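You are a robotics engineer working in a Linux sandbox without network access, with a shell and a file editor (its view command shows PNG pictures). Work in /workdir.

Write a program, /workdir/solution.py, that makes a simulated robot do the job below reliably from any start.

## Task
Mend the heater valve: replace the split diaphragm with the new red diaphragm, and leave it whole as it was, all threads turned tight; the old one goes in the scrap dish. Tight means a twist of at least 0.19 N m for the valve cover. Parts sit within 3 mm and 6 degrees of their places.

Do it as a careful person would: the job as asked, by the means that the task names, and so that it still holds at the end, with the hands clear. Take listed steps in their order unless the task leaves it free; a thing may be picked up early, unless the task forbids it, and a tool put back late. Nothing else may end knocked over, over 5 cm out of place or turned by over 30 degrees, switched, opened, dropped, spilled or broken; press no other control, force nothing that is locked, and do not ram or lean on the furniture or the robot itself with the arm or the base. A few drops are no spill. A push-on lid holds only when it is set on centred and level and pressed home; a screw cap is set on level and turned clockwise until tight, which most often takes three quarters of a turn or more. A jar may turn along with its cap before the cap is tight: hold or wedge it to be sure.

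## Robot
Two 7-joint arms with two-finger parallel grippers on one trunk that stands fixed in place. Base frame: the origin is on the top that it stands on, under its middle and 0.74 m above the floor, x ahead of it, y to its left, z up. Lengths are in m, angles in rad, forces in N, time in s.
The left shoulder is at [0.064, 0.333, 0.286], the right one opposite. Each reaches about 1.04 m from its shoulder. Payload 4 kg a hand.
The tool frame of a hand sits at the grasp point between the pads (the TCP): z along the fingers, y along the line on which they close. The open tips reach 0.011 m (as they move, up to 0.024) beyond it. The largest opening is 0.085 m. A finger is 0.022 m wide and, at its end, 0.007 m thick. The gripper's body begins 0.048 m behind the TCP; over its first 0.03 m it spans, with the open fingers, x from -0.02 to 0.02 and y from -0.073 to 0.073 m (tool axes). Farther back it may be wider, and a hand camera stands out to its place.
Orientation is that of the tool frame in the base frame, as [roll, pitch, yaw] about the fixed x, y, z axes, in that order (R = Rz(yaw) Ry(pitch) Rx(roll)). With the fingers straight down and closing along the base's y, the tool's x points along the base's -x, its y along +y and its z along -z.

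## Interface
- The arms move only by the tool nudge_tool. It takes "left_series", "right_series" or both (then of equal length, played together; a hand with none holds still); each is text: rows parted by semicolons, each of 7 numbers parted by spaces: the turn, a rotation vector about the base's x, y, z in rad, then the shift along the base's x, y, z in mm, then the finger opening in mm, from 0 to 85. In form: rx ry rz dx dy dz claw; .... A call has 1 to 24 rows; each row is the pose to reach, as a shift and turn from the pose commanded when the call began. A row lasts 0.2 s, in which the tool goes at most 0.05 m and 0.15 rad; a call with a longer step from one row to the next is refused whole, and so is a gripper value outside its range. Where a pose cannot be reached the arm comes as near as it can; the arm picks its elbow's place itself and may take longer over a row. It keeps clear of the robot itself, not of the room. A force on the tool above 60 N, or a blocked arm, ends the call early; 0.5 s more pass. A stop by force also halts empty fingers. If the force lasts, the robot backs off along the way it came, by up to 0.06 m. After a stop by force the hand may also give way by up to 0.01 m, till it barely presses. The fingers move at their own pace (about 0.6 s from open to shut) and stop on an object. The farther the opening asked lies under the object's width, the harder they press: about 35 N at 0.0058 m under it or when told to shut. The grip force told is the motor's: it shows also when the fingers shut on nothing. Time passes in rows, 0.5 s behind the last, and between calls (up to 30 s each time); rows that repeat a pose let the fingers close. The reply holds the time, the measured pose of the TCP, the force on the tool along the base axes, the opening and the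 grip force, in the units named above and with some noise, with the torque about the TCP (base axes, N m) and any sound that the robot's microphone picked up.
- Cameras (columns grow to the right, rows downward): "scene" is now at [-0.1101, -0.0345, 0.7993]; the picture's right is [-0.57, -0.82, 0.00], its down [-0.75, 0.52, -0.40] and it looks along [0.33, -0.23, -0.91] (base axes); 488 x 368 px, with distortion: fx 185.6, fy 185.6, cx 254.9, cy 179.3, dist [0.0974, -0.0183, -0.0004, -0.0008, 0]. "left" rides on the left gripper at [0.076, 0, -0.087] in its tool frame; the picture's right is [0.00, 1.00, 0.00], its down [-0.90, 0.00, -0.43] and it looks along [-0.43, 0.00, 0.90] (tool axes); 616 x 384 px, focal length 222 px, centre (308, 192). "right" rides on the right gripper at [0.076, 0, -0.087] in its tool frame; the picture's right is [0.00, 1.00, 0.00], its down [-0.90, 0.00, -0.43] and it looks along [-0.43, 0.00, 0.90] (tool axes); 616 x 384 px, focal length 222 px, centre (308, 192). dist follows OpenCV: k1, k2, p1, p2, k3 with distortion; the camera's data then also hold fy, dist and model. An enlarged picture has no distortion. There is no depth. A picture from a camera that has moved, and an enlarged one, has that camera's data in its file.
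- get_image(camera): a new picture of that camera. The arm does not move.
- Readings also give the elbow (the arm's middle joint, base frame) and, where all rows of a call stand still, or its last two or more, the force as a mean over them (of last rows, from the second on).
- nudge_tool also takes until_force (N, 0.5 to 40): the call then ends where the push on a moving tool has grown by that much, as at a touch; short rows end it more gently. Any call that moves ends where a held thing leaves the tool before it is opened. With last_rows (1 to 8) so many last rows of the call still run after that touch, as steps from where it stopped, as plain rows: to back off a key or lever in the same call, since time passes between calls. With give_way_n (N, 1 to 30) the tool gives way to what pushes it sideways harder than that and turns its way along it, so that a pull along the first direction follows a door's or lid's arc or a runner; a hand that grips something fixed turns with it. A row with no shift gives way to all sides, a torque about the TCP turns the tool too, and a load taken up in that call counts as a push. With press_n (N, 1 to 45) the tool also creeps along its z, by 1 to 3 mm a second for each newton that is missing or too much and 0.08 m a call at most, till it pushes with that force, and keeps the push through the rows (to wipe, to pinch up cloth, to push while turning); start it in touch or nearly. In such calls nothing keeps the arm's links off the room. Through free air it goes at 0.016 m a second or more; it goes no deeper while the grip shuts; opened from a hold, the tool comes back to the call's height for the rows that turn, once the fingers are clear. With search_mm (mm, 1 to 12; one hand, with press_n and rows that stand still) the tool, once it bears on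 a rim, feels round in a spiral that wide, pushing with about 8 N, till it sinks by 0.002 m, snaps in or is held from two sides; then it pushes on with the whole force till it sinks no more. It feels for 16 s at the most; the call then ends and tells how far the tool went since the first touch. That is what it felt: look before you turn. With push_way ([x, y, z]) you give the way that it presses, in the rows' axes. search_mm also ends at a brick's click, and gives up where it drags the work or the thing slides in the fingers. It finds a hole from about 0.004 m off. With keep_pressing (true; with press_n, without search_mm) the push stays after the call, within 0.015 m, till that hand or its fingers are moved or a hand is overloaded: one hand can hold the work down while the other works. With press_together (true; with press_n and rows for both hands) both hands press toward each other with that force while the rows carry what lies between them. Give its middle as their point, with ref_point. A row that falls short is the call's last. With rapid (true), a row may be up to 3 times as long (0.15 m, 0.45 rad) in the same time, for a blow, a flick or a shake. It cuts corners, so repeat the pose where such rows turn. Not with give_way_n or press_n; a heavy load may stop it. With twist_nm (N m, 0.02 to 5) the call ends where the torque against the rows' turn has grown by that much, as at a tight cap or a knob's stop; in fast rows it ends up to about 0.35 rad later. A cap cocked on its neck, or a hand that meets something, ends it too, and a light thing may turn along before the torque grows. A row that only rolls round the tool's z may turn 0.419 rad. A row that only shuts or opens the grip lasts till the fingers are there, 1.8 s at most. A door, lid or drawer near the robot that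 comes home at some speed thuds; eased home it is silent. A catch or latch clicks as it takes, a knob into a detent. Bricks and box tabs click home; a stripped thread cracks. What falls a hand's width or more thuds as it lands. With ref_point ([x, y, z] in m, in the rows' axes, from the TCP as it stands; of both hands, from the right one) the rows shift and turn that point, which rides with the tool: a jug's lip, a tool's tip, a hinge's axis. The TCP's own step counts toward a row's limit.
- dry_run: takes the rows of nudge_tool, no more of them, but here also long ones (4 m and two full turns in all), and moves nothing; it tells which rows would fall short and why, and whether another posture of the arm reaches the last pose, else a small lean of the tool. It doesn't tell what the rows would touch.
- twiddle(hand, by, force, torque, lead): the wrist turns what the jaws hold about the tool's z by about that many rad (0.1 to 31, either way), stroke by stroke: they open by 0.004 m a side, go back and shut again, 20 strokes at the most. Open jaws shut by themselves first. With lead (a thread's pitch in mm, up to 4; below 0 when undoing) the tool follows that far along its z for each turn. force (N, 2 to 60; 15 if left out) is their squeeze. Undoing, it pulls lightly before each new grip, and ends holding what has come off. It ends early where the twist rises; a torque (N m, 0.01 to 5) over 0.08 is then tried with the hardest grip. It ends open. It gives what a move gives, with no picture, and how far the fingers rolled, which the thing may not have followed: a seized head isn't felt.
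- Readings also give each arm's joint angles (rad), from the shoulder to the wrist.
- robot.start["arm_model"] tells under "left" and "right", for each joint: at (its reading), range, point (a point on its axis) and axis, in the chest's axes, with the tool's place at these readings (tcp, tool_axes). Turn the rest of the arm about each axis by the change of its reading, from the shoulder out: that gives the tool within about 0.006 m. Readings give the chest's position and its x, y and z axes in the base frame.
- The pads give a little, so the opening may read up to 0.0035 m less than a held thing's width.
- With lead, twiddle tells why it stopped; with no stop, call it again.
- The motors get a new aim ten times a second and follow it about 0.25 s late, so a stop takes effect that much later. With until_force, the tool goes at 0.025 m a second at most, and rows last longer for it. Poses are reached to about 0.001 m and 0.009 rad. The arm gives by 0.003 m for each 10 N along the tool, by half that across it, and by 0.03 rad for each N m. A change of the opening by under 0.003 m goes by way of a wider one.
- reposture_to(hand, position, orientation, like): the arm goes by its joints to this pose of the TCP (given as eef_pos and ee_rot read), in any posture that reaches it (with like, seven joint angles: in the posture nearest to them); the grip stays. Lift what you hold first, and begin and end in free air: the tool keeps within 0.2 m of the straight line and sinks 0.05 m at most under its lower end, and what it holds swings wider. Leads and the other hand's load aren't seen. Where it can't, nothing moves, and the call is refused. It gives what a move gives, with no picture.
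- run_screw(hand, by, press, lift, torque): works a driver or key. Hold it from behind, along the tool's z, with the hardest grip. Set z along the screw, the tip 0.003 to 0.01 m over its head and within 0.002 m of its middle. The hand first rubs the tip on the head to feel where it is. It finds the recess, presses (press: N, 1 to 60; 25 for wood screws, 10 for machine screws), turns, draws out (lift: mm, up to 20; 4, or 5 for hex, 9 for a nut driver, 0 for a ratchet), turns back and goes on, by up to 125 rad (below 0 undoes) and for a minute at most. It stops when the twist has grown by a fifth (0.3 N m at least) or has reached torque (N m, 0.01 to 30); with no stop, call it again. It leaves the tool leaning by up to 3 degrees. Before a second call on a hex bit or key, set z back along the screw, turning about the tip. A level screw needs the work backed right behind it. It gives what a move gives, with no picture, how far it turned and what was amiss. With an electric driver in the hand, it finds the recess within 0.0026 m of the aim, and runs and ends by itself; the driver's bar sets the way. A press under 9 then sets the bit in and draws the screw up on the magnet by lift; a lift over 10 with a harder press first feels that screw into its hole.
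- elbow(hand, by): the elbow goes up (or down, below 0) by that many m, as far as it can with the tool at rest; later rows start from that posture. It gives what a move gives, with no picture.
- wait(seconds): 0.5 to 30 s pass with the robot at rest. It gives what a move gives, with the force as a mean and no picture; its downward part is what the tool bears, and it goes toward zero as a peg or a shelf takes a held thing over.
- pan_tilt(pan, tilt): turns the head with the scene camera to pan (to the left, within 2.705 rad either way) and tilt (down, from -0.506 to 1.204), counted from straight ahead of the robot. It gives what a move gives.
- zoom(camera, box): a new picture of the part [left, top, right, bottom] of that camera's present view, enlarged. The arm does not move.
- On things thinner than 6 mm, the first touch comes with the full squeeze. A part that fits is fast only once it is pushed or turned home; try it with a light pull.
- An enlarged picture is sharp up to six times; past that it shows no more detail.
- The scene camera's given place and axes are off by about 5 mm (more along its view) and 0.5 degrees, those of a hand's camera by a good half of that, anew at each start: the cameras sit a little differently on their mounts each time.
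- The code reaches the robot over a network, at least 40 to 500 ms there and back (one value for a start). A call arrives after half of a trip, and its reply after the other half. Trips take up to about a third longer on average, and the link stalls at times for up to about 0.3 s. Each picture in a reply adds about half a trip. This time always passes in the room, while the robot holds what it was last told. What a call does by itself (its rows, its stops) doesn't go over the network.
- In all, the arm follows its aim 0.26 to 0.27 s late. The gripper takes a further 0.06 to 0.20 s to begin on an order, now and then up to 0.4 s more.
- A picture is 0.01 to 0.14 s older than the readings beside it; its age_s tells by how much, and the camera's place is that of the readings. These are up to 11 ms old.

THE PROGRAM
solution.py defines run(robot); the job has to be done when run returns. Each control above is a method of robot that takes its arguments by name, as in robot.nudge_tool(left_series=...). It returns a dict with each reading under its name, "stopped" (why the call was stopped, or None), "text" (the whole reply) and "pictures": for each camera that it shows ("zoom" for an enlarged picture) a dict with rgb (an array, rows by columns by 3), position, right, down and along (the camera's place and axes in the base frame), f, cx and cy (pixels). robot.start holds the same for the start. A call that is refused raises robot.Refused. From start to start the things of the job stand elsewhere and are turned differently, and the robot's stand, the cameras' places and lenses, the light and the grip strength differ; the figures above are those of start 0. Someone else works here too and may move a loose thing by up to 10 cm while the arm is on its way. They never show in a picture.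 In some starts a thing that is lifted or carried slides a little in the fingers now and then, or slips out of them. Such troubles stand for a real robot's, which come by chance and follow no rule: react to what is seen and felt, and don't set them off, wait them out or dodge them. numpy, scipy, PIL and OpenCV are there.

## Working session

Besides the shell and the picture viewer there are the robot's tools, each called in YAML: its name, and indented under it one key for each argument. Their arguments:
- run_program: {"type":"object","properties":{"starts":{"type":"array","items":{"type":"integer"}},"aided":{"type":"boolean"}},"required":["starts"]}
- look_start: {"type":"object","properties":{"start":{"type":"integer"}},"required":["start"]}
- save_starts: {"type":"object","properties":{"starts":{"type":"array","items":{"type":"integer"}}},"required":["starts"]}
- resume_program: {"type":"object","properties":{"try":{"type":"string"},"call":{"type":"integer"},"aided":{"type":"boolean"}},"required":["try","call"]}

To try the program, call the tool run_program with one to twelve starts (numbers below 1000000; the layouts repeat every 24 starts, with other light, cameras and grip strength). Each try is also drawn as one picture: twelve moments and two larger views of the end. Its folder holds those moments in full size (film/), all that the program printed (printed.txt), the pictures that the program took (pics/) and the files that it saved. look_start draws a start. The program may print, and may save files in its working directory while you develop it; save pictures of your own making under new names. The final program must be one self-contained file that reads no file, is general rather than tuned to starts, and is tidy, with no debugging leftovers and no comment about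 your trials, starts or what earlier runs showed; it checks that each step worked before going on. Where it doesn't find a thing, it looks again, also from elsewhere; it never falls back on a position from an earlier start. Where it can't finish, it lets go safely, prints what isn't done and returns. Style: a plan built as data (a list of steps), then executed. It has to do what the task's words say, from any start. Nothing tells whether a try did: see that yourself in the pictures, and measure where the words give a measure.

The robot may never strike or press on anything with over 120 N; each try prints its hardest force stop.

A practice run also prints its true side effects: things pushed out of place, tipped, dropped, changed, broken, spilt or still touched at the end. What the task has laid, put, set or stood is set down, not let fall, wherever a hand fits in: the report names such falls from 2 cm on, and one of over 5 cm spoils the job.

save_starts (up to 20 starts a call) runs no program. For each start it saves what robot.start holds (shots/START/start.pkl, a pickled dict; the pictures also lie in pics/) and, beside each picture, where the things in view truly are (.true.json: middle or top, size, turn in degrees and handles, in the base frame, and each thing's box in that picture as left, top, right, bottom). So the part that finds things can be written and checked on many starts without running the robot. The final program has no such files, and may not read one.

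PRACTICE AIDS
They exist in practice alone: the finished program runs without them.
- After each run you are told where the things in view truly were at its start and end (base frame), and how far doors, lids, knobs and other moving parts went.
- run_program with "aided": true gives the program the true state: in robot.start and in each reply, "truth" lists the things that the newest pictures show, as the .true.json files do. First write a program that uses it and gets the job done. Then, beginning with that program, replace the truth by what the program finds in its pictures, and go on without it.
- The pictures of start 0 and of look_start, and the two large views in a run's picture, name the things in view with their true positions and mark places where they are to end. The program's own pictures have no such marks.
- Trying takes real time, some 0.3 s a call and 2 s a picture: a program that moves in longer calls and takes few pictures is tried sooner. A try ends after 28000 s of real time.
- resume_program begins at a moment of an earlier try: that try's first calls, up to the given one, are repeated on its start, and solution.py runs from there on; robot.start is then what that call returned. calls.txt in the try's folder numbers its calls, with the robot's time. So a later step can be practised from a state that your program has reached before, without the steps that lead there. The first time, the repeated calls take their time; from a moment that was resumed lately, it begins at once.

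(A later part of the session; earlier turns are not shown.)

```bash
cd /workdir && cat src/40_arm.py
```

```text
# ---------------------------------------------------------------- the arm and its room

# Balls (x, y, z, radius in the tool frame) that enclose the hand and the wrist.
HAND_BALLS = np.array([
    [0, -0.048, -0.035, 0.020], [0, 0.048, -0.035, 0.020],
    [0, -0.048, -0.065, 0.026], [0, 0.048, -0.065, 0.026],
    [0, 0, -0.085, 0.045], [0, 0, -0.130, 0.046], [-0.052, 0, -0.085, 0.030],
    [0.080, -0.010, -0.085, 0.025], [0.080, 0.010, -0.085, 0.025],
    [0.055, -0.028, -0.150, 0.028], [0.055, 0.028, -0.150, 0.028],
    [0, 0, -0.180, 0.048], [0, 0, -0.240, 0.052], [0, 0, -0.310, 0.062]])
# The camera mast between the arms, as upright posts (x, y, radius, bottom, top).
MAST = [(0.0, 0.0, 0.055, 0.0, 0.12), (0.04, 0.0, 0.04, 0.05, 0.12), (-0.07, 0.0, 0.045, 0.05, 0.14),
        (-0.01, 0.0, 0.035, 0.0, 0.40), (-0.05, 0.0, 0.06, 0.40, 0.90)]
CLEARANCE = 0.012
ROW_SHIFT, ROW_TURN = 0.04, 0.125
WIDE_OPEN, SHUT_TIGHT = 0.085, 0.0
ORIGIN = (np.zeros(3), np.eye(3))


def strides_along(points, axes, step):
    """How many rows each stride from one pose to the next needs, with rows of this length."""
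    spins = length(turn_of(axes[1:] @ axes[:-1].transpose(0, 2, 1)))
    return np.maximum(length(np.diff(points, axis=0)) / step, spins / ROW_TURN) + 1e-6


class Room:
    """What the arm must keep off: upright posts, the leaflet and the table."""

    def __init__(self):
        self.fixed = list(MAST)
        self.things = {}
        self.leaflet = None

    def distance(self, points, skip=()):
        posts = np.array(self.fixed + [post for name, own in self.things.items()
                                       if name not in skip for post in own])
        x, y, z = (points[..., k, None] for k in range(3))
        across = np.sqrt((x - posts[:, 0]) ** 2 + (y - posts[:, 1]) ** 2) - posts[:, 2]
        along = np.maximum(z - posts[:, 4], posts[:, 3] - z)
        outside = np.sqrt(np.maximum(across, 0) ** 2 + np.maximum(along, 0) ** 2)
        nearest = (outside + np.minimum(np.maximum(across, along), 0)).min(-1)
        if self.leaflet is not None:
            nearest = np.minimum(nearest, leaflet_distance(self.leaflet, points) - 0.008)
        return nearest

    def screens(self):
        """What hides the table from a camera."""
        boxes = np.array([[[x - 0.9 * r, y - 0.9 * r, bottom], [x + 0.9 * r, y + 0.9 * r, top]]
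                          for x, y, r, bottom, top in self.fixed])
        screens = {"robot": (ORIGIN, boxes)}
        if self.leaflet is not None:
            half = LEAFLET_WIDTH / 2 + 0.012
            screens["leaflet"] = ((self.leaflet[0], self.leaflet[1] @ FACE),
                                  [[[-half, 0, -0.01], [half, 0.01, LEAFLET_SLOPE + 0.012]]])
            screens["its foot"] = (self.leaflet, [[[-half, -0.008, -0.01], [half, LEAFLET_DEPTH + 0.01, 0.005]]])
        return screens


class Arm:
    """One arm: its readings, its commanded pose, what it holds, and what poses suit it."""

    def __init__(self, robot, hand, room):
        self.robot, self.hand, self.room = robot, hand, room
        model = robot.start["arm_model"][hand]
        joints = np.array(model["point"]) + robot.start["chest position"]
        self.shoulder = np.array([*joints[0, :2], joints[1, 2]])
        self.upper = length(joints[3] - joints[1])
        self.fore = length(joints[5] - joints[3])
        self.wrist = length(np.array(model["tcp"]) - model["point"][5])
        self.roll_sign = np.sign(np.array(model["axis"][6]) @ np.array(model["tool_axes"])[:, 2])
        room.fixed += [(*self.shoulder[:2], 0.050, 0.0, 0.20), (*self.shoulder[:2], 0.068, 0.20, 0.35)]
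        self.reply = robot.start
        self.aim = self.pose
        self.park_bearing = 0.7 * self.bearing(self.aim[0])[1]
        self.opening = WIDE_OPEN
        self.held = self.in_hand = self.held_width = self.lost = None
        self.mount = np.zeros(6)
        self.first_view = self.view(robot.start["pictures"][hand])
        self.camera = compose(invert(self.pose), self.first_view.told)

    # -- readings

    def read(self, name):
        return np.array(self.reply[f"{self.hand}_{name}"])

    @property
    def pose(self):
        return self.read("eef_pos"), Rotation.from_euler("xyz", self.read("ee_rot")).as_matrix()

    @property
    def width(self):
        return float(self.read("grip_width"))

    @property
    def force(self):
        return self.read("wrist_force")

    @property
    def foot(self):
        """Where the foot of the held part is."""
        return compose(self.pose, self.in_hand)[0]

    @property
    def sag(self):
        """How far the held part could slide down and still be in the fingers."""
        top = self.in_hand[0] + height_of(self.held) * self.in_hand[1][:, 2]
        return max(tip_reach(self.held_width) - top[2], 0.004)

    @property
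    def carry_height(self):
        return self.sag + 0.014

    def twist_about(self, point):
        """The torque on the hand about the vertical through this point."""
        return float((self.read("moment") + np.cross(self.pose[0] - point, self.force))[2])

    # -- pictures

    def own_screens(self, pose):
        screens = {"fingers": (pose, finger_boxes(self.width))}
        if self.held:
            screens[self.held.name] = compose(pose, self.in_hand), boxes_of(self.held.posts)
        return screens

    def view(self, picture):
        return View(picture, self.mount, {**self.room.screens(), **self.own_screens(self.pose)})

    def look(self):
        return self.view(self.robot.get_image(camera=self.hand)["pictures"][self.hand])

    def pixels_of(self, points):
        """Where points given in the tool frame lie in the camera's picture."""
        local = (points - self.camera[0]) @ self.camera[1]
        return self.first_view.centre + self.first_view.focal * local[..., :2] / np.maximum(local[..., 2:], 1e-6)

    def zoom(self, points):
        """An enlarged picture that takes in these points."""
        size = np.array(self.first_view.rgb.shape[1::-1])
        pixels = self.pixels_of((points - self.pose[0]) @ self.pose[1])
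        low, high = pixels.min(0), pixels.max(0)
        half = size * np.clip(((high - low) / size).max(), 1 / 6, 0.9) / 2
        middle = np.clip((low + high) / 2, half, size - half)
        box = [int(value) for value in (*(middle - half), *(middle + half))]
        return self.view(self.robot.zoom(camera=self.hand, box=box)["pictures"]["zoom"])

    def sight(self, points, axes, targets):
        """For each tool pose, which of the targets its camera sees."""
        local = np.einsum("nkj,nji->nki", targets - points[:, None], axes)
        pixels, size = self.pixels_of(local), np.array(self.first_view.rgb.shape[1::-1])
        return ((pixels > 20) & (pixels < size - 20)).all(-1) & ~hidden(self.camera[0], local, self.own_screens(ORIGIN))

    # -- judging poses

    def bearing(self, points):
        """Distance and direction of points from the arm's foot."""
        offset = points[..., :2] - self.shoulder[:2]
        return length(offset), np.arctan2(offset[..., 1], offset[..., 0])

    def over(self, radius, bearing, height):
        return self.shoulder * [1, 1, 0] + np.expand_dims(radius, -1) * heading(bearing) + np.multiply.outer(height, UP)

    def strain(self, points, axes, skip=(), opening=None):
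        """For each tool pose: 0 if it is easy to reach, elbow up, and clear of everything;
        about 1 where a joint's limit or an obstacle is met."""
        z = axes[..., 2] + 0 * points
        wrist = points - self.wrist * z
        offset = wrist - self.shoulder
        span, level = length(offset), length(offset[..., :2])
        out = unit(offset * [1, 1, 0])
        bend = (self.upper ** 2 + span ** 2 - self.fore ** 2) / (2 * self.upper * span)
        rise = np.arctan2(offset[..., 2], level) + np.arccos(np.clip(bend, -1, 1))
        elbow = self.shoulder + self.upper * (np.cos(rise)[..., None] * out + np.sin(rise)[..., None] * UP)
        forearm = unit(wrist - elbow)
        hinge = unit(np.cross(forearm, z))
        flex = np.arccos(np.clip(dot(forearm, z), -1, 1))
        twist = np.arccos(np.clip(dot(hinge, np.cross(UP, out)), -1, 1))
        roll = np.arccos(np.clip(-dot(hinge, axes[..., 1]), -1, 1))
        excess = [(0.260 - span) / 0.016, (span - 0.705) / 0.025, (0.15 - level) / 0.06,
                  (0.35 - flex) / 0.25, (flex - 1.8) / 0.2, (twist - 1.7) / 0.5, (roll - 2.45) / 0.45]

        half = (self.width if opening is None else opening) / 2 + 0.006
        balls = np.vstack([HAND_BALLS, [[0, -half, 0.006, 0.013], [0, half, 0.006, 0.013]]])
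        if self.held:
            rim = self.held.posts[0][0] * ROUND[::12] - max(self.sag - 0.008, 0) * UP
            balls = np.vstack([balls, np.insert(self.in_hand[0] + rim @ self.in_hand[1].T, 3, 0.002, axis=1)])
        centres = points[..., None, :] + np.einsum("...ij,kj->...ki", axes, balls[:, :3])
        gap = (self.room.distance(centres, skip) - balls[:, 3]).min(-1)
        body = len(HAND_BALLS)
        gap = np.minimum(gap, (centres[..., :body, 2] - balls[:body, 3]).min(-1) + 0.006)
        links = np.stack([elbow, (elbow + wrist) / 2, (self.shoulder + 2 * elbow) / 3], -2)
        gap = np.minimum(gap, self.room.distance(links, skip).min(-1) - 0.055)
        excess.append((CLEARANCE - gap) / CLEARANCE)
        return np.maximum(np.array(excess), 0).max(0)

    def roll_at(self, points, axes):
        """The hand's yaw, counted from straight away from the arm's foot."""
        return wrap(yaw_and_lean(axes)[0] - self.bearing(points)[1])

    @property
    def roll(self):
        """The same for the commanded pose, on the side that the last joint is wound to."""
        wound = -self.roll_sign * self.read("joint angles")[6]
        return wound + wrap(self.roll_at(*self.aim) - wound)

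    # -- moving

    def play(self, poses, opening=None, **options):
        """Runs through the poses, a row each; tells why the arm stopped early, if it did."""
        if opening is not None:
            self.opening = opening
        for first in range(0, len(poses), 24):
            part = poses[first:first + 24]
            rows = [[*turn_of(axes @ self.aim[1].T), *(1000 * (point - self.aim[0])), 1000 * self.opening]
                    for point, axes in part]
            series = ";".join(" ".join(f"{value:.4f}" for value in row) for row in rows)
            self.reply = self.robot.nudge_tool(**{self.hand + "_series": series}, **options)
            self.aim = self.pose if self.reply["stopped"] or "press_n" in options else part[-1]
            if self.held and (self.width < 0.7 * self.held_width or "left the tool" in str(self.reply["stopped"])):
                self.lost, self.held = self.held, None
                raise Trouble(f"the {self.lost.name} slipped out of the fingers")
            if self.reply["stopped"]:
                return self.reply["stopped"]
        return None

    def line(self, goal, step=ROW_SHIFT):
        """The rows of a straight move to the goal."""
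        shift, spin = goal[0] - self.aim[0], turn_of(goal[1] @ self.aim[1].T)
        count = int(max(1, np.ceil(length(shift) / step), np.ceil(length(spin) / ROW_TURN)))
        return [(self.aim[0] + shift * k / count, turn_by(spin * k / count) @ self.aim[1])
                for k in range(1, count + 1)]

    def move(self, goal, step=ROW_SHIFT, opening=None, **options):
        return self.play(self.line(goal, step), opening, **options)

    def rest(self, **options):
        """Plays rows that stand still, which also gives the force as a mean."""
        self.play([self.aim] * 4, **options)

    def fingers(self, opening):
        self.play([self.aim] * 2, opening)

    def route(self, goal, bulge, opening):
        """A way that swings round the arm's foot at heights that keep it clear, and low with a load.
        Gives its cost and its poses."""
        ends = []
        for pose, roll in ((self.aim, self.roll), (goal, self.roll_at(*goal))):
            yaw, lean = yaw_and_lean(pose[1])
            askew = turn_of(hand_axes(yaw, lean).T @ pose[1])
            ends.append(np.array([*self.bearing(pose[0]), roll, lean, *askew]))
        path = np.linspace(*ends, 41)
        path[:, 0] += bulge * np.sin(np.linspace(0, np.pi, len(path)))
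        track = self.over(path[:, 0], path[:, 1], 0.0)
        axes = hand_axes(path[:, 1] + path[:, 2], path[:, 3]) @ turn_by(path[:, 4:])
        strides = strides_along(track, axes, ROW_SHIFT) * ROW_SHIFT

        first, last = self.aim[0][2], goal[0][2]
        lowest = min(first, last)
        if self.held:
            lowest = min(lowest, self.carry_height - min((axes @ self.in_hand[0])[:, 2]))
        heights = np.sort(np.append(np.arange(lowest, 0.45, 0.012), (first, last)))
        points = track[:, None] + heights[:, None] * UP
        toll = 2 + 300 * self.strain(points, axes[:, None], opening=opening) ** 2 + heights * (25 if self.held else -1)
        climb = np.cumsum(toll * np.gradient(heights), 1)
        level = np.searchsorted(heights, first)
        total, came_from = np.abs(climb[0] - climb[0, level]), [np.full(len(heights), level)]
        for k, stride in enumerate(strides, 1):
            options = total + stride * toll[k] + np.abs(climb[k, :, None] - climb[k])
            total = options.min(1)
            came_from.append(options.argmin(1))

        level = np.searchsorted(heights, last)
        cost, cells = total[level], []
        for k in reversed(range(len(path))):
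            way = 1 if came_from[k][level] > level else -1
            cells += [(k, index) for index in range(level, came_from[k][level] + way, way)]
            level = came_from[k][level]
        stations, levels = np.array(cells[::-1]).T
        return cost, points[stations, levels], axes[stations]

    def travel(self, goal, opening=None):
        """Goes to the goal by a way that is clear."""
        width = max(self.width, opening or 0)
        _, points, axes = min((self.route(goal, bulge, width) for bulge in (0.0, 0.05, 0.1)), key=lambda way: way[0])
        strain = self.strain(points, axes, opening=width)
        if strain.max() > max(strain[0], strain[-1]) + 1:
            raise Trouble("there is no clear way")
        rows = np.append(0, np.cumsum(strides_along(points, axes, 0.015 if self.held else 0.025)))
        marks = np.interp(np.linspace(0, rows[-1], int(rows[-1]) + 2)[1:], rows, np.arange(len(rows)))
        between = Slerp(np.arange(len(axes)), Rotation.from_matrix(axes))(marks).as_matrix()
        places = np.stack([np.interp(marks, np.arange(len(points)), values) for values in points.T], -1)
        stopped = self.play(list(zip(places, between)), opening)
        if stopped or length(self.pose[0] - goal[0]) > 0.006:
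            self.aim = self.pose
            raise Trouble(f"the arm did not get there ({stopped})")

    def settle(self, point):
        """Corrects the commanded pose till the hand stands right over the point."""
        for _ in range(3):
            error = (point - self.pose[0]) * [1, 1, 0]
            if length(error) < 0.0006:
                break
            self.move((self.aim[0] + 0.7 * error, self.aim[1]))
```

```bash
cd /workdir && sed -n 1,330p src/50_job.py
```

```text
# ---------------------------------------------------------------- the work

YAWS = np.linspace(0, TURN, 48, endpoint=False)
SPINS = (np.zeros((len(YAWS), 3)), turn_by(YAWS[:, None] * UP))
LEANS = (0.0, 0.17, -0.17, 0.35, -0.35, 0.52)
FLAT = TURN / 8
SURFACES = {"table": 0.0, "mat": 0.008}
PARK_RADIUS, PARK_HEIGHT = 0.35, 0.38
ARM_GIVE = 0.00015
# The cover is tight from 0.19 N m on; the aim leaves room for the noise of the readings.
TIGHT_AIM = 0.28


def grip_width(part):
    return 2 * part.posts[-1][0]


def clear_opening(part):
    return grip_width(part) + 0.022


def hover_height(part):
    """How far the hand rises from its grip to be well clear of the part."""
    return height_of(part) - part.bite + 0.03


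def hold_on(part, lean):
    """The hand's pose in the part's frame when it grips the part with this lean."""
    axes, low_side = hand_axes(0.0, lean), np.copysign(0.011, lean)
    corner = np.array([low_side * (1 - abs(lean) / 0.8), 0, part.bite])
    return corner - axes @ [low_side, 0, tip_reach(grip_width(part))], axes


def around(pose, hold):
    """The hand's poses with this hold on a part at this pose, one for each yaw."""
    return compose(pose, compose(SPINS, hold))


def level_at(point):
    return np.array(point, float), np.eye(3)


def apart(a, b):
    """The distance between points as seen from above."""
    return length((a - b)[..., :2])


def hull(part, pose, margin):
    """Points round the part, for a picture to take in."""
    (radius, near, far, _), (top_radius, _, top) = part.edges[0], part.posts[-1]
    rings = [(radius + margin, np.nanmin([near, far])), (radius + margin, far), (top_radius, top + margin)]
    return pose[0] + np.vstack([r * ROUND[::8] + z * UP for r, z in rings]) @ pose[1].T


class Repair:
    """What is known of the things on the table, and the steps of the job."""

    def __init__(self, robot):
        self.room = Room()
        self.arms = [Arm(robot, hand, self.room) for hand in ("left", "right")]
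        self.arm = None
        self.poses = {}
        self.fitted = [OLD, PIN, COVER]
        self.surface = np.full(GRID.shape[:2], np.nan)

    # -- keeping track

    @property
    def valve(self):
        """What the valve looks like now."""
        looks = ((COVER, SHUT), (OLD, WORN), (NEW, MENDED))
        return next((look for part, look in looks if part in self.fitted), EMPTY)

    @property
    def centre(self):
        return self.poses["valve"][0] * [1, 1, 0]

    @property
    def valve_top(self):
        return max([RIM_HEIGHT] + [part.seat + height_of(part) for part in self.fitted])

    def seat_of(self, part):
        return level_at(self.centre + part.seat * UP)

    def note(self, thing, pose):
        """Takes note of where a thing is, and renews the obstacles."""
        self.poses[thing.name] = pose
        things = self.room.things
        things["valve"] = [(*self.centre[:2], PLATE_RADIUS, 0, PLATE_HEIGHT), (*self.centre[:2], 0.04, 0, self.valve_top)]
        for part in (COVER, PIN, OLD, NEW, DISH):
            things.pop(part.name, None)
            if part in self.fitted:
                self.poses[part.name] = self.seat_of(part)
            elif part.name in self.poses and part is not self.arm.held:
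                x, y, z = self.poses[part.name][0]
                things[part.name] = [(x, y, part.posts[0][0], 0, z + height_of(part))]

    def beside(self, part):
        """The names of the part and of what it lies in, which the fingers may come close to."""
        place = self.poses[part.name][0]
        return [part.name] + [name for name in ("valve", DISH.name) if apart(self.poses[name][0], place) < 0.06]

    def look(self):
        view = self.arm.look()
        self.chart(view)
        return view

    def chart(self, view):
        """Renews the map of the bare, level places."""
        bare = np.full(self.surface.shape, np.nan)
        for shade, height in SURFACES.items():
            values, seen = view.shade_at(shade, GRID + height * UP)
            bare[values > 0.5] = height
        self.surface = np.where(seen > 0, bare, self.surface)

    # -- finding things

    def spot(self, thing, views):
        """The likeliest pose of a thing in these views; None if they don't show it."""
        if thing is DISH:
            found = spot_dish(views)
        else:
            found = spot_part(views, thing, [0.0] if thing.seat is None else [0.004, thing.seat])
        if thing.name in self.poses:
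            found = [(score - max(apart(place, self.poses[thing.name][0]) - 0.12, 0), place) for score, place in found]
        found = [(score, place) for score, place in found
                 if score > 0.4 and self.room.distance(place, skip=self.room.things) > 0.015]
        return level_at(max(found, key=lambda peak: peak[0])[1]) if found else None

    def lookout(self, places, weights):
        """An easy, new pose high over the table whose camera sees most of the places, and which it sees."""
        arm = self.arm
        _, bearing = arm.bearing(weights @ places / weights.sum())
        radius, swing, height, roll = (grid.ravel() for grid in np.meshgrid(
            (0.24, 0.31, 0.38), (-0.6, -0.3, 0, 0.3, 0.6), (0.26, 0.35), (-2.2, -1.5, -0.7, 0, 0.7, 1.5, 2.2)))
        points, axes = arm.over(radius, bearing + swing, height), hand_axes(bearing + swing + roll, 0.0)
        seen = arm.sight(points, axes, places) & (length(places - points[:, None]) < 0.52)
        change = np.abs(roll - arm.roll)
        cost = arm.strain(points, axes) - seen @ weights / weights.sum() + 0.03 * np.abs(swing)
        best = np.argmin(cost + 0.01 * change + 0.2 * (change < 0.5))
        return (points[best], axes[best]), seen[best]

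    def search(self, thing):
        """Looks for a thing from here and then from other places, till it is seen."""
        middle, reach = (self.poses[thing.name][0], 0.16) if thing.name in self.poses else (self.centre, 0.33)
        places = GRID[::8, ::8].reshape(-1, 3)
        places = places[(apart(places, middle) < reach) & (self.room.distance(places, self.room.things) > 0.03)]
        weights = np.ones(len(places))
        for _ in range(7):
            pose = self.spot(thing, [self.look()])
            if pose is not None:
                return self.note(thing, pose)
            goal, seen = self.lookout(places, weights)
            self.arm.travel(goal)
            weights[seen] *= 0.15
        raise Trouble(f"the {thing.name} is not to be seen")

    def viewpoint(self, goal, targets, rise):
        """A pose near the goal and at least by rise over it, from which the targets are in plain view."""
        arm = self.arm
        up, side, across = (grid.ravel() for grid in np.meshgrid(
            (0, 0.02, 0.05, 0.09, 0.14), (-0.08, -0.06, -0.04, -0.02, 0, 0.025, 0.05), (-0.09, -0.05, 0, 0.05, 0.09)))
        yaw = yaw_and_lean(goal[1])[0]
        offsets = np.outer(up + rise, UP) + np.outer(side, heading(yaw)) + np.outer(across, heading(yaw + TURN / 4))
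        points, axes = goal[0] + offsets, np.broadcast_to(goal[1], (len(offsets), 3, 3))
        cost = arm.strain(points, axes) - 2 * arm.sight(points, axes, targets).mean(1) + 3 * length(offsets)
        return points[np.argmin(cost)], goal[1]

    def measure(self, part, slack):
        """Fits a part in a close picture of where it should be; gives its pose, or None, and the picture."""
        expected = self.poses[part.name]
        view = self.arm.zoom(hull(part, expected, 0.015))
        pose, quality = fit(part, [view], expected, slack)
        if quality < 0.7:
            guess = self.spot(part, [view])
            if guess is not None:
                pose, quality = max((pose, quality), fit(part, [view], guess, slack), key=lambda result: result[1])
        return (pose if quality > 0.45 else None), view

    def approach(self, part, plan, slack, rise):
        """Goes to look at a part from near the pose that plan gives for working on it, till the part
        is found where it was expected; gives that pose."""
        for _ in range(5):
            expected = self.poses[part.name]
            self.arm.travel(self.viewpoint(plan(), hull(part, expected, 0.004), rise))
            pose, view = self.measure(part, slack)
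            if pose is None:
                self.search(part)
                continue
            if tilt_of(pose[1][:, 2]) > 0.05:
                pose = self.second_view(part, pose, view)
            self.note(part, pose)
            if length(pose[0] - expected[0]) < 0.012:
                return plan()
        raise Trouble(f"the {part.name} could not be measured")

    def second_view(self, part, pose, view):
        """Settles the tilt of a part with a picture from another side."""
        points, axes = around(level_at(pose[0] + 0.1 * UP), hold_on(part, 0.0))
        change = np.abs(wrap(YAWS - yaw_and_lean(self.arm.aim[1])[0]))
        best = np.argmin(self.arm.strain(points, axes) + np.abs(change - 1.6))
        self.arm.travel(self.viewpoint((points[best], axes[best]), hull(part, pose, 0.004), 0))
        views = [view, self.arm.zoom(hull(part, pose, 0.015))]
        fits = [fit(part, views, start, TUMBLING) for start in (pose, level_at(pose[0]))]
        better, quality = max(fits, key=lambda result: result[1])
        return better if quality > 0.45 else pose

    # -- choosing how to hold

    def costs(self, pose, hold, skip, opening):
        """The hand's poses round a part, and how hard each is to take and to rise from."""
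        points, axes = around(pose, hold)
        strain = self.arm.strain(np.stack([points, points + 0.04 * UP, points + 0.08 * UP]), axes, skip, opening)
        return points, axes, strain.max(0)

    def easiest(self, part, pose, hold, skip):
        """The best of the hand's poses with this hold on the part, and its cost."""
        points, axes, cost = self.costs(pose, hold, skip, clear_opening(part))
        roll = self.arm.roll_at(points, axes)
        cost = cost + 0.02 * np.abs(roll - self.arm.roll) + 0.015 * np.abs(roll)
        best = np.argmin(cost)
        return (points[best], axes[best]), cost[best]

    def stroke(self, hold, way):
        """The best stroke with this hold on the cover: the hand's first pose, its cost, and the angle."""
        cover = raised(self.seat_of(COVER), self.poses["valve"][0][2])
        points, axes, strain = self.costs(cover, hold, ["valve"], clear_opening(COVER))
        roll, steps = self.arm.roll_at(points, axes), round(FLAT / YAWS[1])
        choices = []
        for flats in (1, 2, 3, 4):
            worst = np.max([np.roll(strain + 0.01 * np.abs(roll), -way * k) for k in range(flats * steps + 1)], 0)
            best = np.argmin(worst)
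            choices.append(((points[best], axes[best]), worst[best] + 0.6 / flats, way * flats * FLAT))
        return min(choices, key=lambda choice: choice[1])

    def at_valve(self, part, hold):
        """The best pose of the hand that holds the part in its seat, and its cost."""
        if part is COVER:
            return self.stroke(hold, -1)[:2]
        return self.easiest(part, self.seat_of(part), hold, ["valve", part.name])

    def at_dish(self, part, hold):
        return self.easiest(part, self.poses[DISH.name], hold, [DISH.name, part.name])

    def choose_grip(self, part, onward):
        """The hand's pose on the part, with a lean that also suits the place that it goes on to."""
        choices = []
        for lean in LEANS:
            hold = hold_on(part, lean)
            pose, cost = self.easiest(part, self.poses[part.name], hold, self.beside(part))
            choices.append((cost + 0.4 * abs(lean) + (onward(part, hold)[1] if onward else 0), pose))
        return min(choices, key=lambda choice: choice[0])[1]

    # -- taking

    def grip(self, part):
        self.arm.fingers(SHUT_TIGHT)
        if abs(self.arm.width - grip_width(part)) > 0.003:
            raise Trouble(f"the fingers did not get the {part.name}")

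    def close_on(self, part, goal):
        """Sinks round the part with open fingers, sees that it is still there, and grips it.
        Gives the hand's pose for the grip as the part lies now."""
        arm, mark = self.arm, self.valve if part in self.fitted else part
        arm.travel(raised(goal, hover_height(part)), clear_opening(part))
        if arm.move(goal, step=0.005, until_force=8):
            raise Trouble(f"the fingers met something on the way to the {part.name}")
        expected = self.poses[mark.name]
        pose, quality = fit(mark, [arm.zoom(hull(mark, expected, 0.012))], expected, SLIDING)
        if quality < 0.4:
            raise Trouble(f"the {part.name} is not between the fingers")
        self.note(mark, pose)
        goal = goal[0] + pose[0] - expected[0], goal[1]
        arm.move(goal)
        self.grip(part)
        return goal

    def take_up(self, part, in_hand):
        """Lifts the gripped part clear, gently at first."""
        arm, start, in_valve = self.arm, self.arm.aim, "valve" in self.beside(part)
        if arm.move(raised(start, 0.012), step=0.002, until_force=9) or arm.force[2] < -5:
            arm.move(start, step=0.003)
            raise Trouble(f"the {part.name} does not come away")
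        arm.held, arm.in_hand, arm.held_width = part, in_hand, grip_width(part)
        if part in self.fitted:
            self.fitted.remove(part)
        self.note(self.valve, level_at(self.centre))
        self.lift_clear(in_valve)

    def lift_clear(self, of_valve):
        arm = self.arm
        height = self.valve_top + arm.sag + 0.006 if of_valve else arm.carry_height
        arm.move(raised(arm.aim, max(height - arm.foot[2], 0)), step=0.012)

    def take(self, part, onward=None):
        if self.arm.held is part:
            return
        mark, slack = (self.valve, SLIDING) if part in self.fitted else (part, TUMBLING)
        goal = self.approach(mark, lambda: self.choose_grip(part, onward), slack, hover_height(part))
        self.take_up(part, compose(invert(self.close_on(part, goal)), self.poses[part.name]))

    def check_hold(self):
        """Sees how the part lies in the fingers.  If that can't be made out, the part is put down."""
        arm, part = self.arm, self.arm.held
        pose = compose(arm.pose, arm.in_hand)
        view = arm.zoom(np.vstack([hull(part, pose, 0.015), hull(part, raised(pose, -arm.sag), 0.008)]))
        best, quality = None, 0.45
        for swing, sunk in product((0.0, 0.25, -0.25), np.append(np.arange(0, arm.sag, 0.006), -0.006)):
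            within = compose((np.zeros(3), turn_by([0, swing, 0])), compose(invert(arm.pose), raised(pose, -sunk)))
            found = fit(part, [view], arm.pose, SLIPPING, within)
            if found[1] > quality:
                best, quality = found
            if quality > 0.7:
                break
        if best is None:
            self.put_down_by_touch()
            raise Trouble(f"the {part.name} sat askew in the fingers")
        arm.in_hand = compose(invert(arm.pose), best)

    # -- putting

    def upright_over(self, point):
        """The hand's pose, near its present one, that holds the part upright with its foot at the point."""
        axes = tipped_to((self.arm.aim[1] @ self.arm.in_hand[1])[:, 2]).T @ self.arm.aim[1]
        return point - axes @ self.arm.in_hand[0], axes

    def lower(self, depth, step):
        """Sinks till the held part touches, or its foot is at this height; gives the foot's height."""
        arm = self.arm
```

```bash
cd /workdir && sed -n 330,800p src/50_job.py
```

```text
        arm = self.arm
        arm.move(raised(arm.aim, depth - arm.foot[2]), step=step, until_force=3)
        return arm.foot[2]

    def let_go(self):
        arm, part = self.arm, self.arm.held
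        pose, arm.held = level_at(arm.foot), None
        self.note(part, pose)
        arm.fingers(clear_opening(part))
        arm.move(raised(arm.aim, hover_height(part)), step=0.01)

    def carry_to(self, floor, skip):
        arm = self.arm
        goal, _ = self.easiest(arm.held, level_at(floor), invert(arm.in_hand), skip)
        arm.travel(raised(goal, arm.carry_height + (0.012 if skip else -floor[2])))

    def set_down(self, floor, skip):
        """Sets the held part down with its foot at this point."""
        arm, part = self.arm, self.arm.held
        self.carry_to(floor, skip)
        self.check_hold()
        if arm.move(raised(self.upright_over(floor), 0.008), step=0.004, until_force=4) \
                or self.lower(floor[2] - 0.006, 0.001) > floor[2] + 0.004:
            raise Trouble(f"the {part.name} met something before the place where it was to stand")
        self.let_go()

    def put_down_by_touch(self):
        self.look()
        self.carry_to(self.free_place(), ())
        self.lower(-0.006, 0.002)
        self.let_go()

    def free_place(self):
        """A bare, level place near the valve, clear of all things, that the hand can get at."""
        arm, part = self.arm, self.arm.held
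        bare = sum(ndimage.distance_transform_edt(self.surface == height) for height in SURFACES.values()) * CELL
        places = (GRID + np.nan_to_num(self.surface)[..., None] * UP)[::4, ::4]
        spare = bare[::4, ::4] - part.posts[0][0]
        places, spare = places[spare > 0.012], spare[spare > 0.012]
        gap = self.room.distance(places) - part.posts[0][0]
        cost = (length(places - self.centre) + 4 * np.maximum(0.03 - spare, 0)
                + 3 * np.maximum(0.06 - gap, 0) + np.where(gap < 0.03, np.inf, 0))
        best = np.argsort(cost)[:60]
        best = best[np.isfinite(cost[best])]
        if not len(best):
            raise Trouble(f"no free place for the {part.name} is seen")
        hold = invert(arm.in_hand)
        return places[min(best, key=lambda k: cost[k] + self.easiest(part, level_at(places[k]), hold, ())[1])]

    def set_aside(self):
        self.look()
        self.set_down(self.free_place(), ())

    def insert(self, part):
        """Lowers the held part into its place in the valve, feeling round if it catches."""
        arm = self.arm
        home = part.seat + (THREAD_LENGTH if part is COVER else 0)
        rise = self.valve_top + arm.sag + 0.006 - part.seat
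        goal = self.approach(self.valve, lambda: self.at_valve(part, invert(arm.in_hand))[0], SLIDING, rise)
        arm.travel(raised(goal, rise))
        self.check_hold()
        goal = self.upright_over(self.centre + (self.valve_top + 0.004) * UP)
        if arm.move(goal, step=0.004, until_force=4):
            raise Trouble(f"the {part.name} met the valve too early")
        arm.settle(goal[0])
        if self.lower(home - 0.004, 0.002 if part is COVER else 0.001) > home + 0.0008:
            arm.rest(press_n=6, search_mm=3, push_way=[0, 0, -1])
        if not -0.003 < arm.foot[2] - home < 0.0017:
            raise Trouble(f"the {part.name} does not go in")

    # -- turning the cover

    def screwed(self, pose, angle, press=0.0):
        """The hand's pose on the cover when that is turned by this angle, pressing down by about this force."""
        spin = turn_by(angle * UP)
        point, axes = self.centre + spin @ (pose[0] - self.centre), spin @ pose[1]
        return point + angle / TURN * THREAD_PITCH * UP - press * ARM_GIVE * (UP + axes[:, 2] * axes[2, 2]), axes

    def turn(self, start, angle, pace, press=0.0, **options):
        """Turns the gripped cover from this pose of the hand; tells if it was stopped."""
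        angles = np.linspace(0, angle, int(np.ceil(abs(angle) / pace)) + 1)
        return self.arm.play([self.screwed(start, share, press) for share in angles], **options)

    def regrip(self, start, angle):
        """Lets go of the cover after a stroke, turns the hand back and grips again; gives the hand's pose."""
        start = raised(start, angle / TURN * THREAD_PITCH)
        self.arm.fingers(clear_opening(COVER))
        angles = np.linspace(angle, 0, int(np.ceil(abs(angle) / ROW_TURN)) + 1)
        if self.arm.play([self.screwed(start, share) for share in angles]):
            raise Trouble("the hand met something as it turned back")
        self.grip(COVER)
        return start

    def grip_cover(self, way):
        """Grips the cover on the valve for strokes this way round; gives the hand's pose and their angle."""
        def plan():
            strokes = [(self.stroke(hold_on(COVER, lean), way), lean) for lean in LEANS]
            return min(strokes, key=lambda choice: choice[0][1] + 0.4 * abs(choice[1]))[0]

        self.approach(SHUT, lambda: plan()[0], FREE, hover_height(COVER))
        goal, _, angle = plan()
        return self.close_on(COVER, goal), angle

    def tighten(self):
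        """Turns the gripped cover on in small steps, pressing the valve to the table, till it is tight."""
        arm, start, twists = self.arm, self.arm.pose, [0.0]
        while np.mean(twists[-2:]) < TIGHT_AIM:
            if len(twists) > 14:
                raise Trouble("the cover does not get tight")
            arm.play([self.screwed(start, -0.025 * len(twists), 8)] * 4)
            twists.append(abs(arm.twist_about(self.centre)))
        arm.fingers(clear_opening(COVER))
        arm.move(raised(arm.aim, hover_height(COVER)), step=0.01)

    # -- the steps

    def look_over_table(self):
        """Draws both hands back, finds the leaflet and the valve, and chooses the hand that works."""
        views = [arm.first_view for arm in self.arms]
        for arm in self.arms:
            arm.move(raised(arm.aim, max(PARK_HEIGHT - arm.aim[0][2], 0)))
        for arm in self.arms:
            for roll in np.copysign(1.5, arm.roll) * np.array([1, 0, -1]):
                arm.travel((arm.over(PARK_RADIUS, arm.park_bearing, PARK_HEIGHT), hand_axes(arm.park_bearing + roll, 0.0)))
                views.append(arm.look())
        self.room.leaflet = find_leaflet(views)
        for view in views:
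            view.screens.update(self.room.screens())
            self.chart(view)
        valve = self.spot(SHUT, views)
        if valve is None:
            raise Trouble("the valve is not to be seen")
        self.arm, idle = sorted(self.arms, key=lambda arm: arm.bearing(valve[0])[0])
        self.note(SHUT, valve)
        for thing in (NEW, DISH):
            pose = self.spot(thing, views)
            if pose is not None:
                self.note(thing, pose)
        self.make_way(idle)
        for thing in (NEW, DISH):
            if thing.name not in self.poses:
                self.search(thing)
                self.make_way(idle)

    def make_way(self, idle):
        """Swings the idle hand outward no farther than the work needs."""
        bearings = idle.bearing(idle.aim[0])[1] + np.sign(idle.shoulder[1]) * np.linspace(0, 1, 11)
        points = idle.over(PARK_RADIUS, bearings, PARK_HEIGHT)
        places = np.array([pose[0] for pose in self.poses.values()])
        best = np.argmax(np.minimum(apart(points[:, None], places).min(1), 0.21))
        self.room.things.pop("idle hand", None)
        if best:
            idle.travel((points[best], turn_by((bearings[best] - bearings[0]) * UP) @ idle.aim[1]))
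        camera = compose(idle.pose, idle.camera)[0]
        self.room.things["idle hand"] = [(*idle.pose[0][:2], 0.08, PARK_HEIGHT - 0.015, 0.8),
                                         (*camera[:2], 0.035, camera[2] - 0.03, camera[2] + 0.1)]

    def check_camera(self):
        """Finds how the hand's camera sits, from pictures of the valve from several sides."""
        arm, views = self.arm, []
        side = np.copysign(1, arm.roll)
        for roll, rise in ((1.6, 0.2), (1.6, 0.055), (0.0, 0.055), (-1.6, 0.055), (-0.8, 0.16)):
            yaw = arm.bearing(self.centre)[1] + side * roll
            grips = [compose((self.seat_of(COVER)[0], turn_by((yaw + more) * UP)), hold_on(COVER, lean))
                     for more in (0, -0.3, 0.3) for lean in (0.0, 0.2, 0.4)]
            grip = min(grips, key=lambda pose: arm.strain(*raised(pose, rise)))
            arm.travel(self.viewpoint(grip, hull(SHUT, self.poses["valve"], 0.01), rise))
            pose, view = self.measure(SHUT, FREE)
            if pose is None:
                self.search(SHUT)
                raise Trouble("the valve was not where it had been seen")
            self.note(SHUT, level_at(pose[0] * [1, 1, 0]))
            views.append(view)
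        mount, pose, error = calibrate(views, self.poses["valve"])
        if error > 0.0004:
            raise Trouble("the pictures of the valve do not agree")
        arm.mount[:] = mount
        self.note(SHUT, pose)

    def unscrew_cover(self):
        """Loosens the cover with the valve pressed to the table, and turns it till it lifts off."""
        arm = self.arm
        if COVER not in self.fitted:
            return
        start, angle = self.grip_cover(1)
        in_hand = compose(invert(start), raised(self.seat_of(COVER), self.poses["valve"][0][2]))
        for stroke in range(round(4 * TURN / angle)):
            if stroke:
                start = self.regrip(start, angle)
            if self.turn(start, angle, ROW_TURN) if stroke else self.turn(start, angle, ROW_TURN / 2, press=8):
                raise Trouble("the hand was stopped while it turned the cover")
            risen = compose(self.screwed(start, angle), in_hand)[0][2] - COVER.seat
            if stroke and risen > THREAD_LENGTH - 0.0008:
                if not arm.move(raised(arm.aim, 0.006), step=0.0005, until_force=5) and arm.force[2] > -5:
                    return self.take_up(COVER, in_hand)
        raise Trouble("the cover does not come off")

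    def put_aside(self, part):
        self.take(part)
        self.set_aside()

    def scrap(self, part):
        arm = self.arm
        self.take(part, self.at_dish)
        for _ in range(4):
            dish = self.poses[DISH.name][0]
            goal, _ = self.at_dish(part, invert(arm.in_hand))
            arm.travel(self.viewpoint(goal, dish + 0.085 * ROUND[::6], arm.carry_height + 0.016))
            self.search(DISH)
            if apart(self.poses[DISH.name][0], dish) < 0.025:
                break
        self.set_down(self.poses[DISH.name][0] + DISH_FLOOR * UP, [DISH.name])
        self.search(DISH)
        if apart(self.poses[DISH.name][0], self.poses[part.name][0]) > 0.025:
            raise Trouble(f"the {part.name} is not in the dish")

    def fit_in(self, part):
        self.take(part, self.at_valve)
        self.insert(part)
        self.let_go()
        pose, _ = self.measure(part, TUMBLING)
        if pose is None or length(pose[0] - self.seat_of(part)[0]) > 0.006 or tilt_of(pose[1][:, 2]) > 0.1:
            raise Trouble(f"the {part.name} does not sit right")
        self.fitted.append(part)
        self.note(part, pose)

    def screw_on_cover(self):
        arm = self.arm
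        if COVER in self.fitted:
            start, angle = self.grip_cover(-1)
        else:
            self.take(COVER, self.at_valve)
            self.insert(COVER)
            start, angle, centre = arm.pose, self.stroke(invert(arm.in_hand), -1)[2], arm.foot * [1, 1, 0]
            arm.held = None
            self.fitted.append(COVER)
            self.note(SHUT, level_at(centre))
        for stroke in range(round(-4 * TURN / angle)):
            if stroke:
                start = self.regrip(start, angle)
            if self.turn(start, angle, ROW_TURN / 2, press=4, twist_nm=0.12):
                break
        self.tighten()
        self.approach(SHUT, lambda: raised(arm.aim, -hover_height(COVER)), FREE, hover_height(COVER))
        if self.poses["valve"][0][2] > 0.0015:
            self.unscrew_cover()
            raise Trouble("the cover got tight before it was down")

    def withdraw(self):
        self.arm.travel(raised(self.arm.aim, max(0.25 - self.arm.aim[0][2], 0)))

    # -- after trouble

    def recover(self):
        """Forgets what has slipped out, and gets the hand clear of the work."""
        arm = self.arm
        if arm is None:
            return
        if arm.lost:
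            self.note(arm.lost, level_at(arm.foot * [1, 1, 0]))
            arm.lost = None
        if arm.held:
            self.lift_clear(apart(arm.foot, self.centre) < PLATE_RADIUS + 0.04)
        else:
            arm.fingers(max(arm.width, clear_opening(COVER)))
            arm.move(raised(arm.aim, max(0.17 - arm.aim[0][2], 0)), step=0.01)

    def give_up(self):
        """Sets down what the hand still holds, and takes the hand clear."""
        if self.arm is not None:
            if self.arm.held:
                self.put_down_by_touch()
            self.withdraw()


PLAN = [
    ("look over the table", Repair.look_over_table),
    ("check the hand's camera", Repair.check_camera),
    ("unscrew the cover", Repair.unscrew_cover),
    ("put the cover aside", Repair.put_aside, COVER),
    ("put the push pin aside", Repair.put_aside, PIN),
    ("lay the split diaphragm in the scrap dish", Repair.scrap, OLD),
    ("fit the red diaphragm", Repair.fit_in, NEW),
    ("fit the push pin", Repair.fit_in, PIN),
    ("screw the cover on tight", Repair.screw_on_cover),
    ("take the hand clear", Repair.withdraw),
]
ATTEMPTS = 6


def carry_out(robot, repair, title, step, *arguments):
    """Tries a step, and after trouble again; tells whether it was done."""
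    for attempt in range(ATTEMPTS):
        try:
            if attempt:
                repair.recover()
            step(repair, *arguments)
            return True
        except (Trouble, robot.Refused) as trouble:
            print(f"{title}: {trouble}")
    return False


def run(robot):
    repair = Repair(robot)
    for index, entry in enumerate(PLAN):
        if not carry_out(robot, repair, *entry):
            carry_out(robot, repair, "get clear", Repair.recover)
            carry_out(robot, repair, "let go safely", Repair.give_up)
            print("Not done: " + "; ".join(title for title, *_ in PLAN[index:]))
            return
    print("The valve is mended.")
```

```bash
cd /workdir && cat dev/hooks.py dev/vis.py dev/ed.py dev/lg.sh dev/sum.sh; ls runs; cat dev/t_circ.py; ls runs/017_start39 | head -30; ls runs/017_start39/pics | head -60
```

```text
# ======== development log (not part of the final program)
import json as _json, time as _time, traceback as _tb
np.set_printoptions(precision=4, suppress=True, linewidth=250)
_LOG = open('log.txt', 'w'); _T = {}; _N = [0]; _J = []; _TAG = ['']
def log(*a): print(*a, file=_LOG, flush=True)
def _mm(v): return np.round(np.asarray(v) * 1000, 1).tolist()
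_TN = {'valve': 'heater valve'}
def _truth(part):
    t = _T.get(_TN.get(part.name, part.name))
    if not t: return ''
    c = np.array(t['centre']); c[2] -= t['size'][2] / 2 if t['tilt'] < 3 else height_of(part) / 2
    return c, t['tilt']
class _Spy:
    def __init__(s, r): s.r = r; s.start = r.start; s.Refused = r.Refused; s.see(r.start)
    def see(s, r):
        for t in r.get('truth') or []: _T[t['name']] = t
    def __getattr__(s, n):
        def call(**k):
            _N[0] += 1; r = getattr(s.r, n)(**k); s.see(r)
            h = k.get('camera') or k.get('hand') or ('left' if 'left_series' in k else 'right')
            if n in ('zoom', 'get_image'):
                a = _J[0].arms[h != 'left']
                log(f'  {_N[0]} {n} {h}')
                open('views.jsonl', 'a').write(_json.dumps(dict(n=_N[0], tag=_TAG[0], valve=_J[0].poses['valve'][0].tolist() if 'valve' in _J[0].poses else None, in_hand=a.held and [x.tolist() for x in a.in_hand], tool=[x.tolist() for x in a.pose], hand=h, width=a.width, held=a.held and a.held.name, mount=a.mount.tolist(), truth=list(_T.values()), fitted=[p.name for p in _J[0].fitted])) + '\n')
            elif h + '_eef_pos' in r:
                R = Rotation.from_euler('xyz', r[h + '_ee_rot']).as_matrix(); y, l = yaw_and_lean(R)
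                o = {x: v for x, v in k.items() if 'series' not in x}; rows = k.get(h + '_series', '').count(';') + 1
                log(f"  {_N[0]} {n[:5]} {h[0]} x{rows} {o or ''} t{r['time']} p{_mm(r[h+'_eef_pos'])} y{np.degrees(y):.0f} l{np.degrees(l):.1f} F{r[h+'_wrist_force']} M{r[h+'_moment']} {'foot'+str(_mm(compose((np.array(r[h+'_eef_pos']),R),_J[0].arm.in_hand)[0])) if _J and _J[0].arm and _J[0].arm.held else ''} w{r[h+'_grip_width']} g{r[h+'_gripper_force']} q{np.round(r[h+'_joint angles'],1).tolist()}",
                    ('STOP ' + r['stopped'][:150]) if r['stopped'] else '', *['HEARD ' + x for x in r['text'].split('\n') if 'sound' in x.lower() or 'heard' in x.lower()])
            return r
        return call
_fit = fit
def fit(part, views, frame, slack, within=None, **k):
    pose, q = _fit(part, views, frame, slack, within, **k); t = _truth(part)
    log(f'    fit {part.name} {"hand" if within else ""} q{q:.2f} at{_mm(pose[0])} tilt{np.degrees(tilt_of(pose[1][:,2])):.1f}', f'err{_mm(pose[0]-t[0])} T{t[1]}' if t else '',
        f'inhand{_mm(compose(invert(frame),pose)[0])} a{np.degrees(yaw_and_lean(pose[1].T@frame[1])[1]):.1f}' if within else '')
    return pose, q
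_cal = calibrate
def calibrate(views, valve):
    r = _cal(views, valve); log('    calibrate', _mm(r[0]), _mm(r[1][0]), _mm(r[2])); return r
def _wrap(name):
    f = getattr(Repair, name)
    def g(self, *a, **k):
        t0 = _time.process_time(); r = f(self, *a, **k)
        log(f'    {name}', getattr(a[0], 'name', a[0]) if a and not isinstance(a[0], np.ndarray) else '', '->', _mm(r[0]) if isinstance(r, tuple) else r, f'{_time.process_time()-t0:.1f}s'); return r
    setattr(Repair, name, g)
for _n in ('spot', 'free_place', 'lower'): _wrap(_n)
_tw = Arm.twist_about
def _t(self, p): r = _tw(self, p); log('    twist', round(r, 3)); return r
Arm.twist_about = _t
_init = Repair.__init__
def _i(self, robot): _J.append(self); _init(self, robot)
Repair.__init__ = _i
def _step(title, f):
    def g(self, *a):
        log('==', title)
        try: f(self, *a)
        except Exception as e: log('!!', repr(e), [x.name for x in _tb.extract_tb(e.__traceback__)][1:]); raise
    return g
PLAN = [(e[0], _step(e[0], e[1]), *e[2:]) for e in PLAN]
_run = run
def run(robot):
    _run(_Spy(robot)); log('cpu', _time.process_time(), 'calls', _N[0])
import sys; sys.path.insert(0,'/workdir/dev')
from data import *
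exec(''.join(open(f'/workdir/src/{n}.py').read() for n in('00_head','10_parts','20_vision')))
CAM=(np.array([0.076,0,-0.087]),np.array([[0,1,0],[-0.9024,0,-0.4308],[-0.4308,0,0.9024]]).T)
def mk(p,opening=0.085,mount=None):
    if isinstance(p,str): p=pic(p)
    cam=(np.array(p['position']),np.array([p['right'],p['down'],p['along']]).T)
    tool=compose(cam,invert(CAM)); v=View(p,np.zeros(6) if mount is None else mount,{'fingers':(tool,finger_boxes(opening))}); v.tool=tool
    return v
def draw(v,part,pose,im=None,reach=0.001):
    im=v.rgb.astype(np.uint8).copy() if im is None else im
    o=v.outline(part,pose,reach)
    for r,n,f,s in part.edges:
        for z in(n,f):
            if np.isfinite(z):
                for p in v.project(pose[0]+(r*ROUND+z*UP)[::2]@pose[1].T)[0]: cv2.circle(im,tuple(np.clip(p,-1e4,1e4).astype(int)),0,(0,0,255),-1)
    e=v.misfit(o,pose)
    for p,x in zip(o.pixels,e): cv2.circle(im,tuple(p.astype(int)),1,(0,255,0) if abs(x)<0.0004 else (255,0,255),-1)
    return im
def masked(v,im=None):
    im=v.rgb.astype(np.uint8).copy() if im is None else im
    H,W=im.shape[:2]; u,w=np.meshgrid(np.arange(W)+.5,np.arange(H)+.5); p,R=v.camera
    rays=np.stack([(u-v.centre[0])/v.focal,(w-v.centre[1])/v.focal,0*u+1],-1)@R.T
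    m=hidden(p,p+rays,v.screens); c,_=cv2.findContours(m.astype(np.uint8),cv2.RETR_LIST,cv2.CHAIN_APPROX_NONE); cv2.drawContours(im,c,-1,(255,255,0),1); return im
I3=np.eye(3)
def load_run(run):
    E=[json.loads(l) for l in open(f'/workdir/runs/{run}/views.jsonl')]
    F=sorted(f for f in glob.glob(f'/workdir/runs/{run}/pics/*.png') if not os.path.basename(f).startswith('000'))
    F.sort(key=lambda f:int(os.path.basename(f).split('_')[0]))
    assert len(E)==len(F),(len(E),len(F))
    for e,f in zip(E,F): e['file']=f; e['T']={t['name']:t for t in e['truth']}
    return E
def view_of(e,mount=None): return mk(e['file'],e['width'],np.array(e['mount']) if mount is None else mount)
def sub(path, old, new):
    path='/workdir/'+path
    s=open(path).read(); assert s.count(old)==1,(path,old[:70],s.count(old)); open(path,'w').write(s.replace(old,new))
def between(path, a, b, new):
    path='/workdir/'+path
    s=open(path).read(); assert s.count(a)==1,(path,a,s.count(a)); i=s.index(a); j=s.index(b,i+1) if b else len(s); open(path,'w').write(s[:i]+new+s[j:])
#!/bin/bash
# lg.sh run from to : compact log
sed -n "${2:-1},${3:-\$}p" /workdir/runs/$1/log.txt | sed -E "s/ q\[.*\]//; s/; the commanded pose is now the measured one//; s/stopped in row/row/; s/ \((left|right) hand\)//; s/, /,/g; s/'//g; s/nudge //" | cut -c1-${W:-210}
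#!/bin/bash
# sum.sh runprefix : troubles with the next fit, twists, cpu
for d in /workdir/runs/$1*; do echo "--- $(basename $d) $(tail -1 $d/log.txt | cut -c1-60)"; grep -A14 '^!!' $d/log.txt | grep -E '^!!|fit ' | awk '/^!!/{print; n=0; next} n++<2{print}' | sed -E "s/, /,/g; s/'//g" | cut -c1-150 | head -${2:-12}; echo "twist: $(grep '  twist' $d/log.txt | awk '{printf "%s ",$2}')"; done
002_start1
004_start19
005_start12
006_start12
007_start12
008_start12
009_start12
010_start12
011_start12
012_start4
013_start24
013_start25
013_start26
013_start27
013_start28
013_start29
013_start30
013_start31
013_start32
013_start33
013_start34
013_start35
014_start36
015_start36
016_start37
016_start38
017_start37
017_start38
017_start39
from vis import *
E=load_run('015_start36')
def circle(tag,name,shade,edges,base,posts,c0=None,fixc=False,same_r=True):
    es=[e for e in E if e['tag']==tag]; vs=[view_of(e) for e in es]
    c=np.array(es[0]['T'][name]['centre'])*[1,1,0]+base*UP if c0 is None else np.array(c0)
    G=np.array(edges,float)
    for reach in (0.004,0.002,0.0012,0.001):
        O=[]
        for k,g in enumerate(G):
            p=Part('x',shade if isinstance(shade,str) else shade[k],(tuple(g),),posts,0,0)
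            for v in vs:
                o=v.outline(p,(c,I3),reach)
                if len(o.local): O.append((k,v,o,(np.abs(o.local[:,2]-g[1])<1e-9) if np.isfinite(g[1]) else np.zeros(len(o.local),bool)))
        def res(x,raw=False):
            cc=c+np.append(x[:2],0)*1e-3*(not fixc); g=G[:,:3]+x[2:].reshape(-1,3)*1e-3; out=[]
            for k,v,o,near in O:
                L=unit(o.local*[1,1,0])*g[k,0]+np.where(near,g[k,1],g[k,1] if G[k,1]==G[k,2] else g[k,2])[:,None]*UP
                out.append(v.misfit(o._replace(local=L),(cc,I3))/0.00015)
            if raw: return out
            e=np.concatenate(out); return np.concatenate([np.sign(e)*np.sqrt(np.log1p(e*e)),x/10])
        r=least_squares(res,np.zeros(2+3*len(G))); x=r.x; raw=res(x,True)
        c=c+np.append(x[:2],0)*1e-3*(not fixc); eq=G[:,1]==G[:,2]; G[:,:3]+=x[2:].reshape(-1,3)*1e-3; G[eq,2]=G[eq,1]
    sd=np.sqrt(np.diag(np.linalg.inv(r.jac.T@r.jac)))
    print(tag,'centre',(c*1e3).round(2),'truth',es[0]['T'][name]['centre'])
    for k,g in enumerate(G):
        e=np.concatenate([a for a,o in zip(raw,O) if o[0]==k])*0.15
        print('   ',(g[:3]*1e3).round(2),'sd',sd[2+3*k:5+3*k].round(2),'n',len(e),'med',np.median(np.abs(e)).round(3),'out',(np.abs(e)>0.5).mean().round(2))
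    return c,G,vs
N=np.nan
if __name__=='__main__':
    print(E[10]['valve'])
    circle('valve empty','heater valve','brass',[(0.034,N,0.0555,1),(0.021,0.05,0.05,-1)],0,((0.001,0,0.001),))
    circle('valve old','heater valve','brass',[(0.034,N,0.0555,1),(0.0295,0.056,0.054,-1)],0,((0.007,0.056,0.068),))
    circle('valve pin','heater valve',['brass','brass','white'],[(0.034,N,0.0555,1),(0.0295,0.056,0.054,-1),(0.018,0.053,0.055,1)],0,((0.012,0.056,0.075),))
    circle('valve red','heater valve',['brass','brass','red'],[(0.034,N,0.0555,1),(0.0295,0.056,0.054,-1),(0.0285,0.056,0.054,1)],0,((0.007,0.056,0.068),))
    circle('pin','push pin','white',[(0.018,0.0,0.002,1)],0,((0.012,0.003,0.022),))
    circle('red','red diaphragm','red',[(0.0285,0.0,0.004,1)],0.008,NEW.posts)
    circle('old','split diaphragm','black',[(0.0285,0.0,0.004,1)],0.004,NEW.posts)
    circle('cover','valve cover','brass',COVER.edges,0.0,COVER.posts)
calls.txt
film
film.png
log.txt
pics
printed.txt
solution.py
views.jsonl
000_left.json
000_left.png
000_right.json
000_right.png
000_scene.json
000_scene.png
004_left.json
004_left.png
007_left.json
007_left.png
010_left.json
010_left.png
012_right.json
012_right.png
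015_right.json
015_right.png
017_right.json
017_right.png
020_zoom.json
020_zoom.png
022_zoom.json
022_zoom.png
025_zoom.json
025_zoom.png
027_zoom.json
027_zoom.png
030_zoom.json
030_zoom.png
032_zoom.json
032_zoom.png
036_zoom.json
036_zoom.png
081_right.json
081_right.png
083_zoom.json
083_zoom.png
088_right.json
088_right.png
091_zoom.json
091_zoom.png
094_right.json
094_right.png
096_zoom.json
096_zoom.png
100_right.json
100_right.png
102_zoom.json
102_zoom.png
105_right.json
105_right.png
107_zoom.json
107_zoom.png
111_right.json
111_right.png
113_zoom.json
113_zoom.png
116_right.json
116_right.png
```

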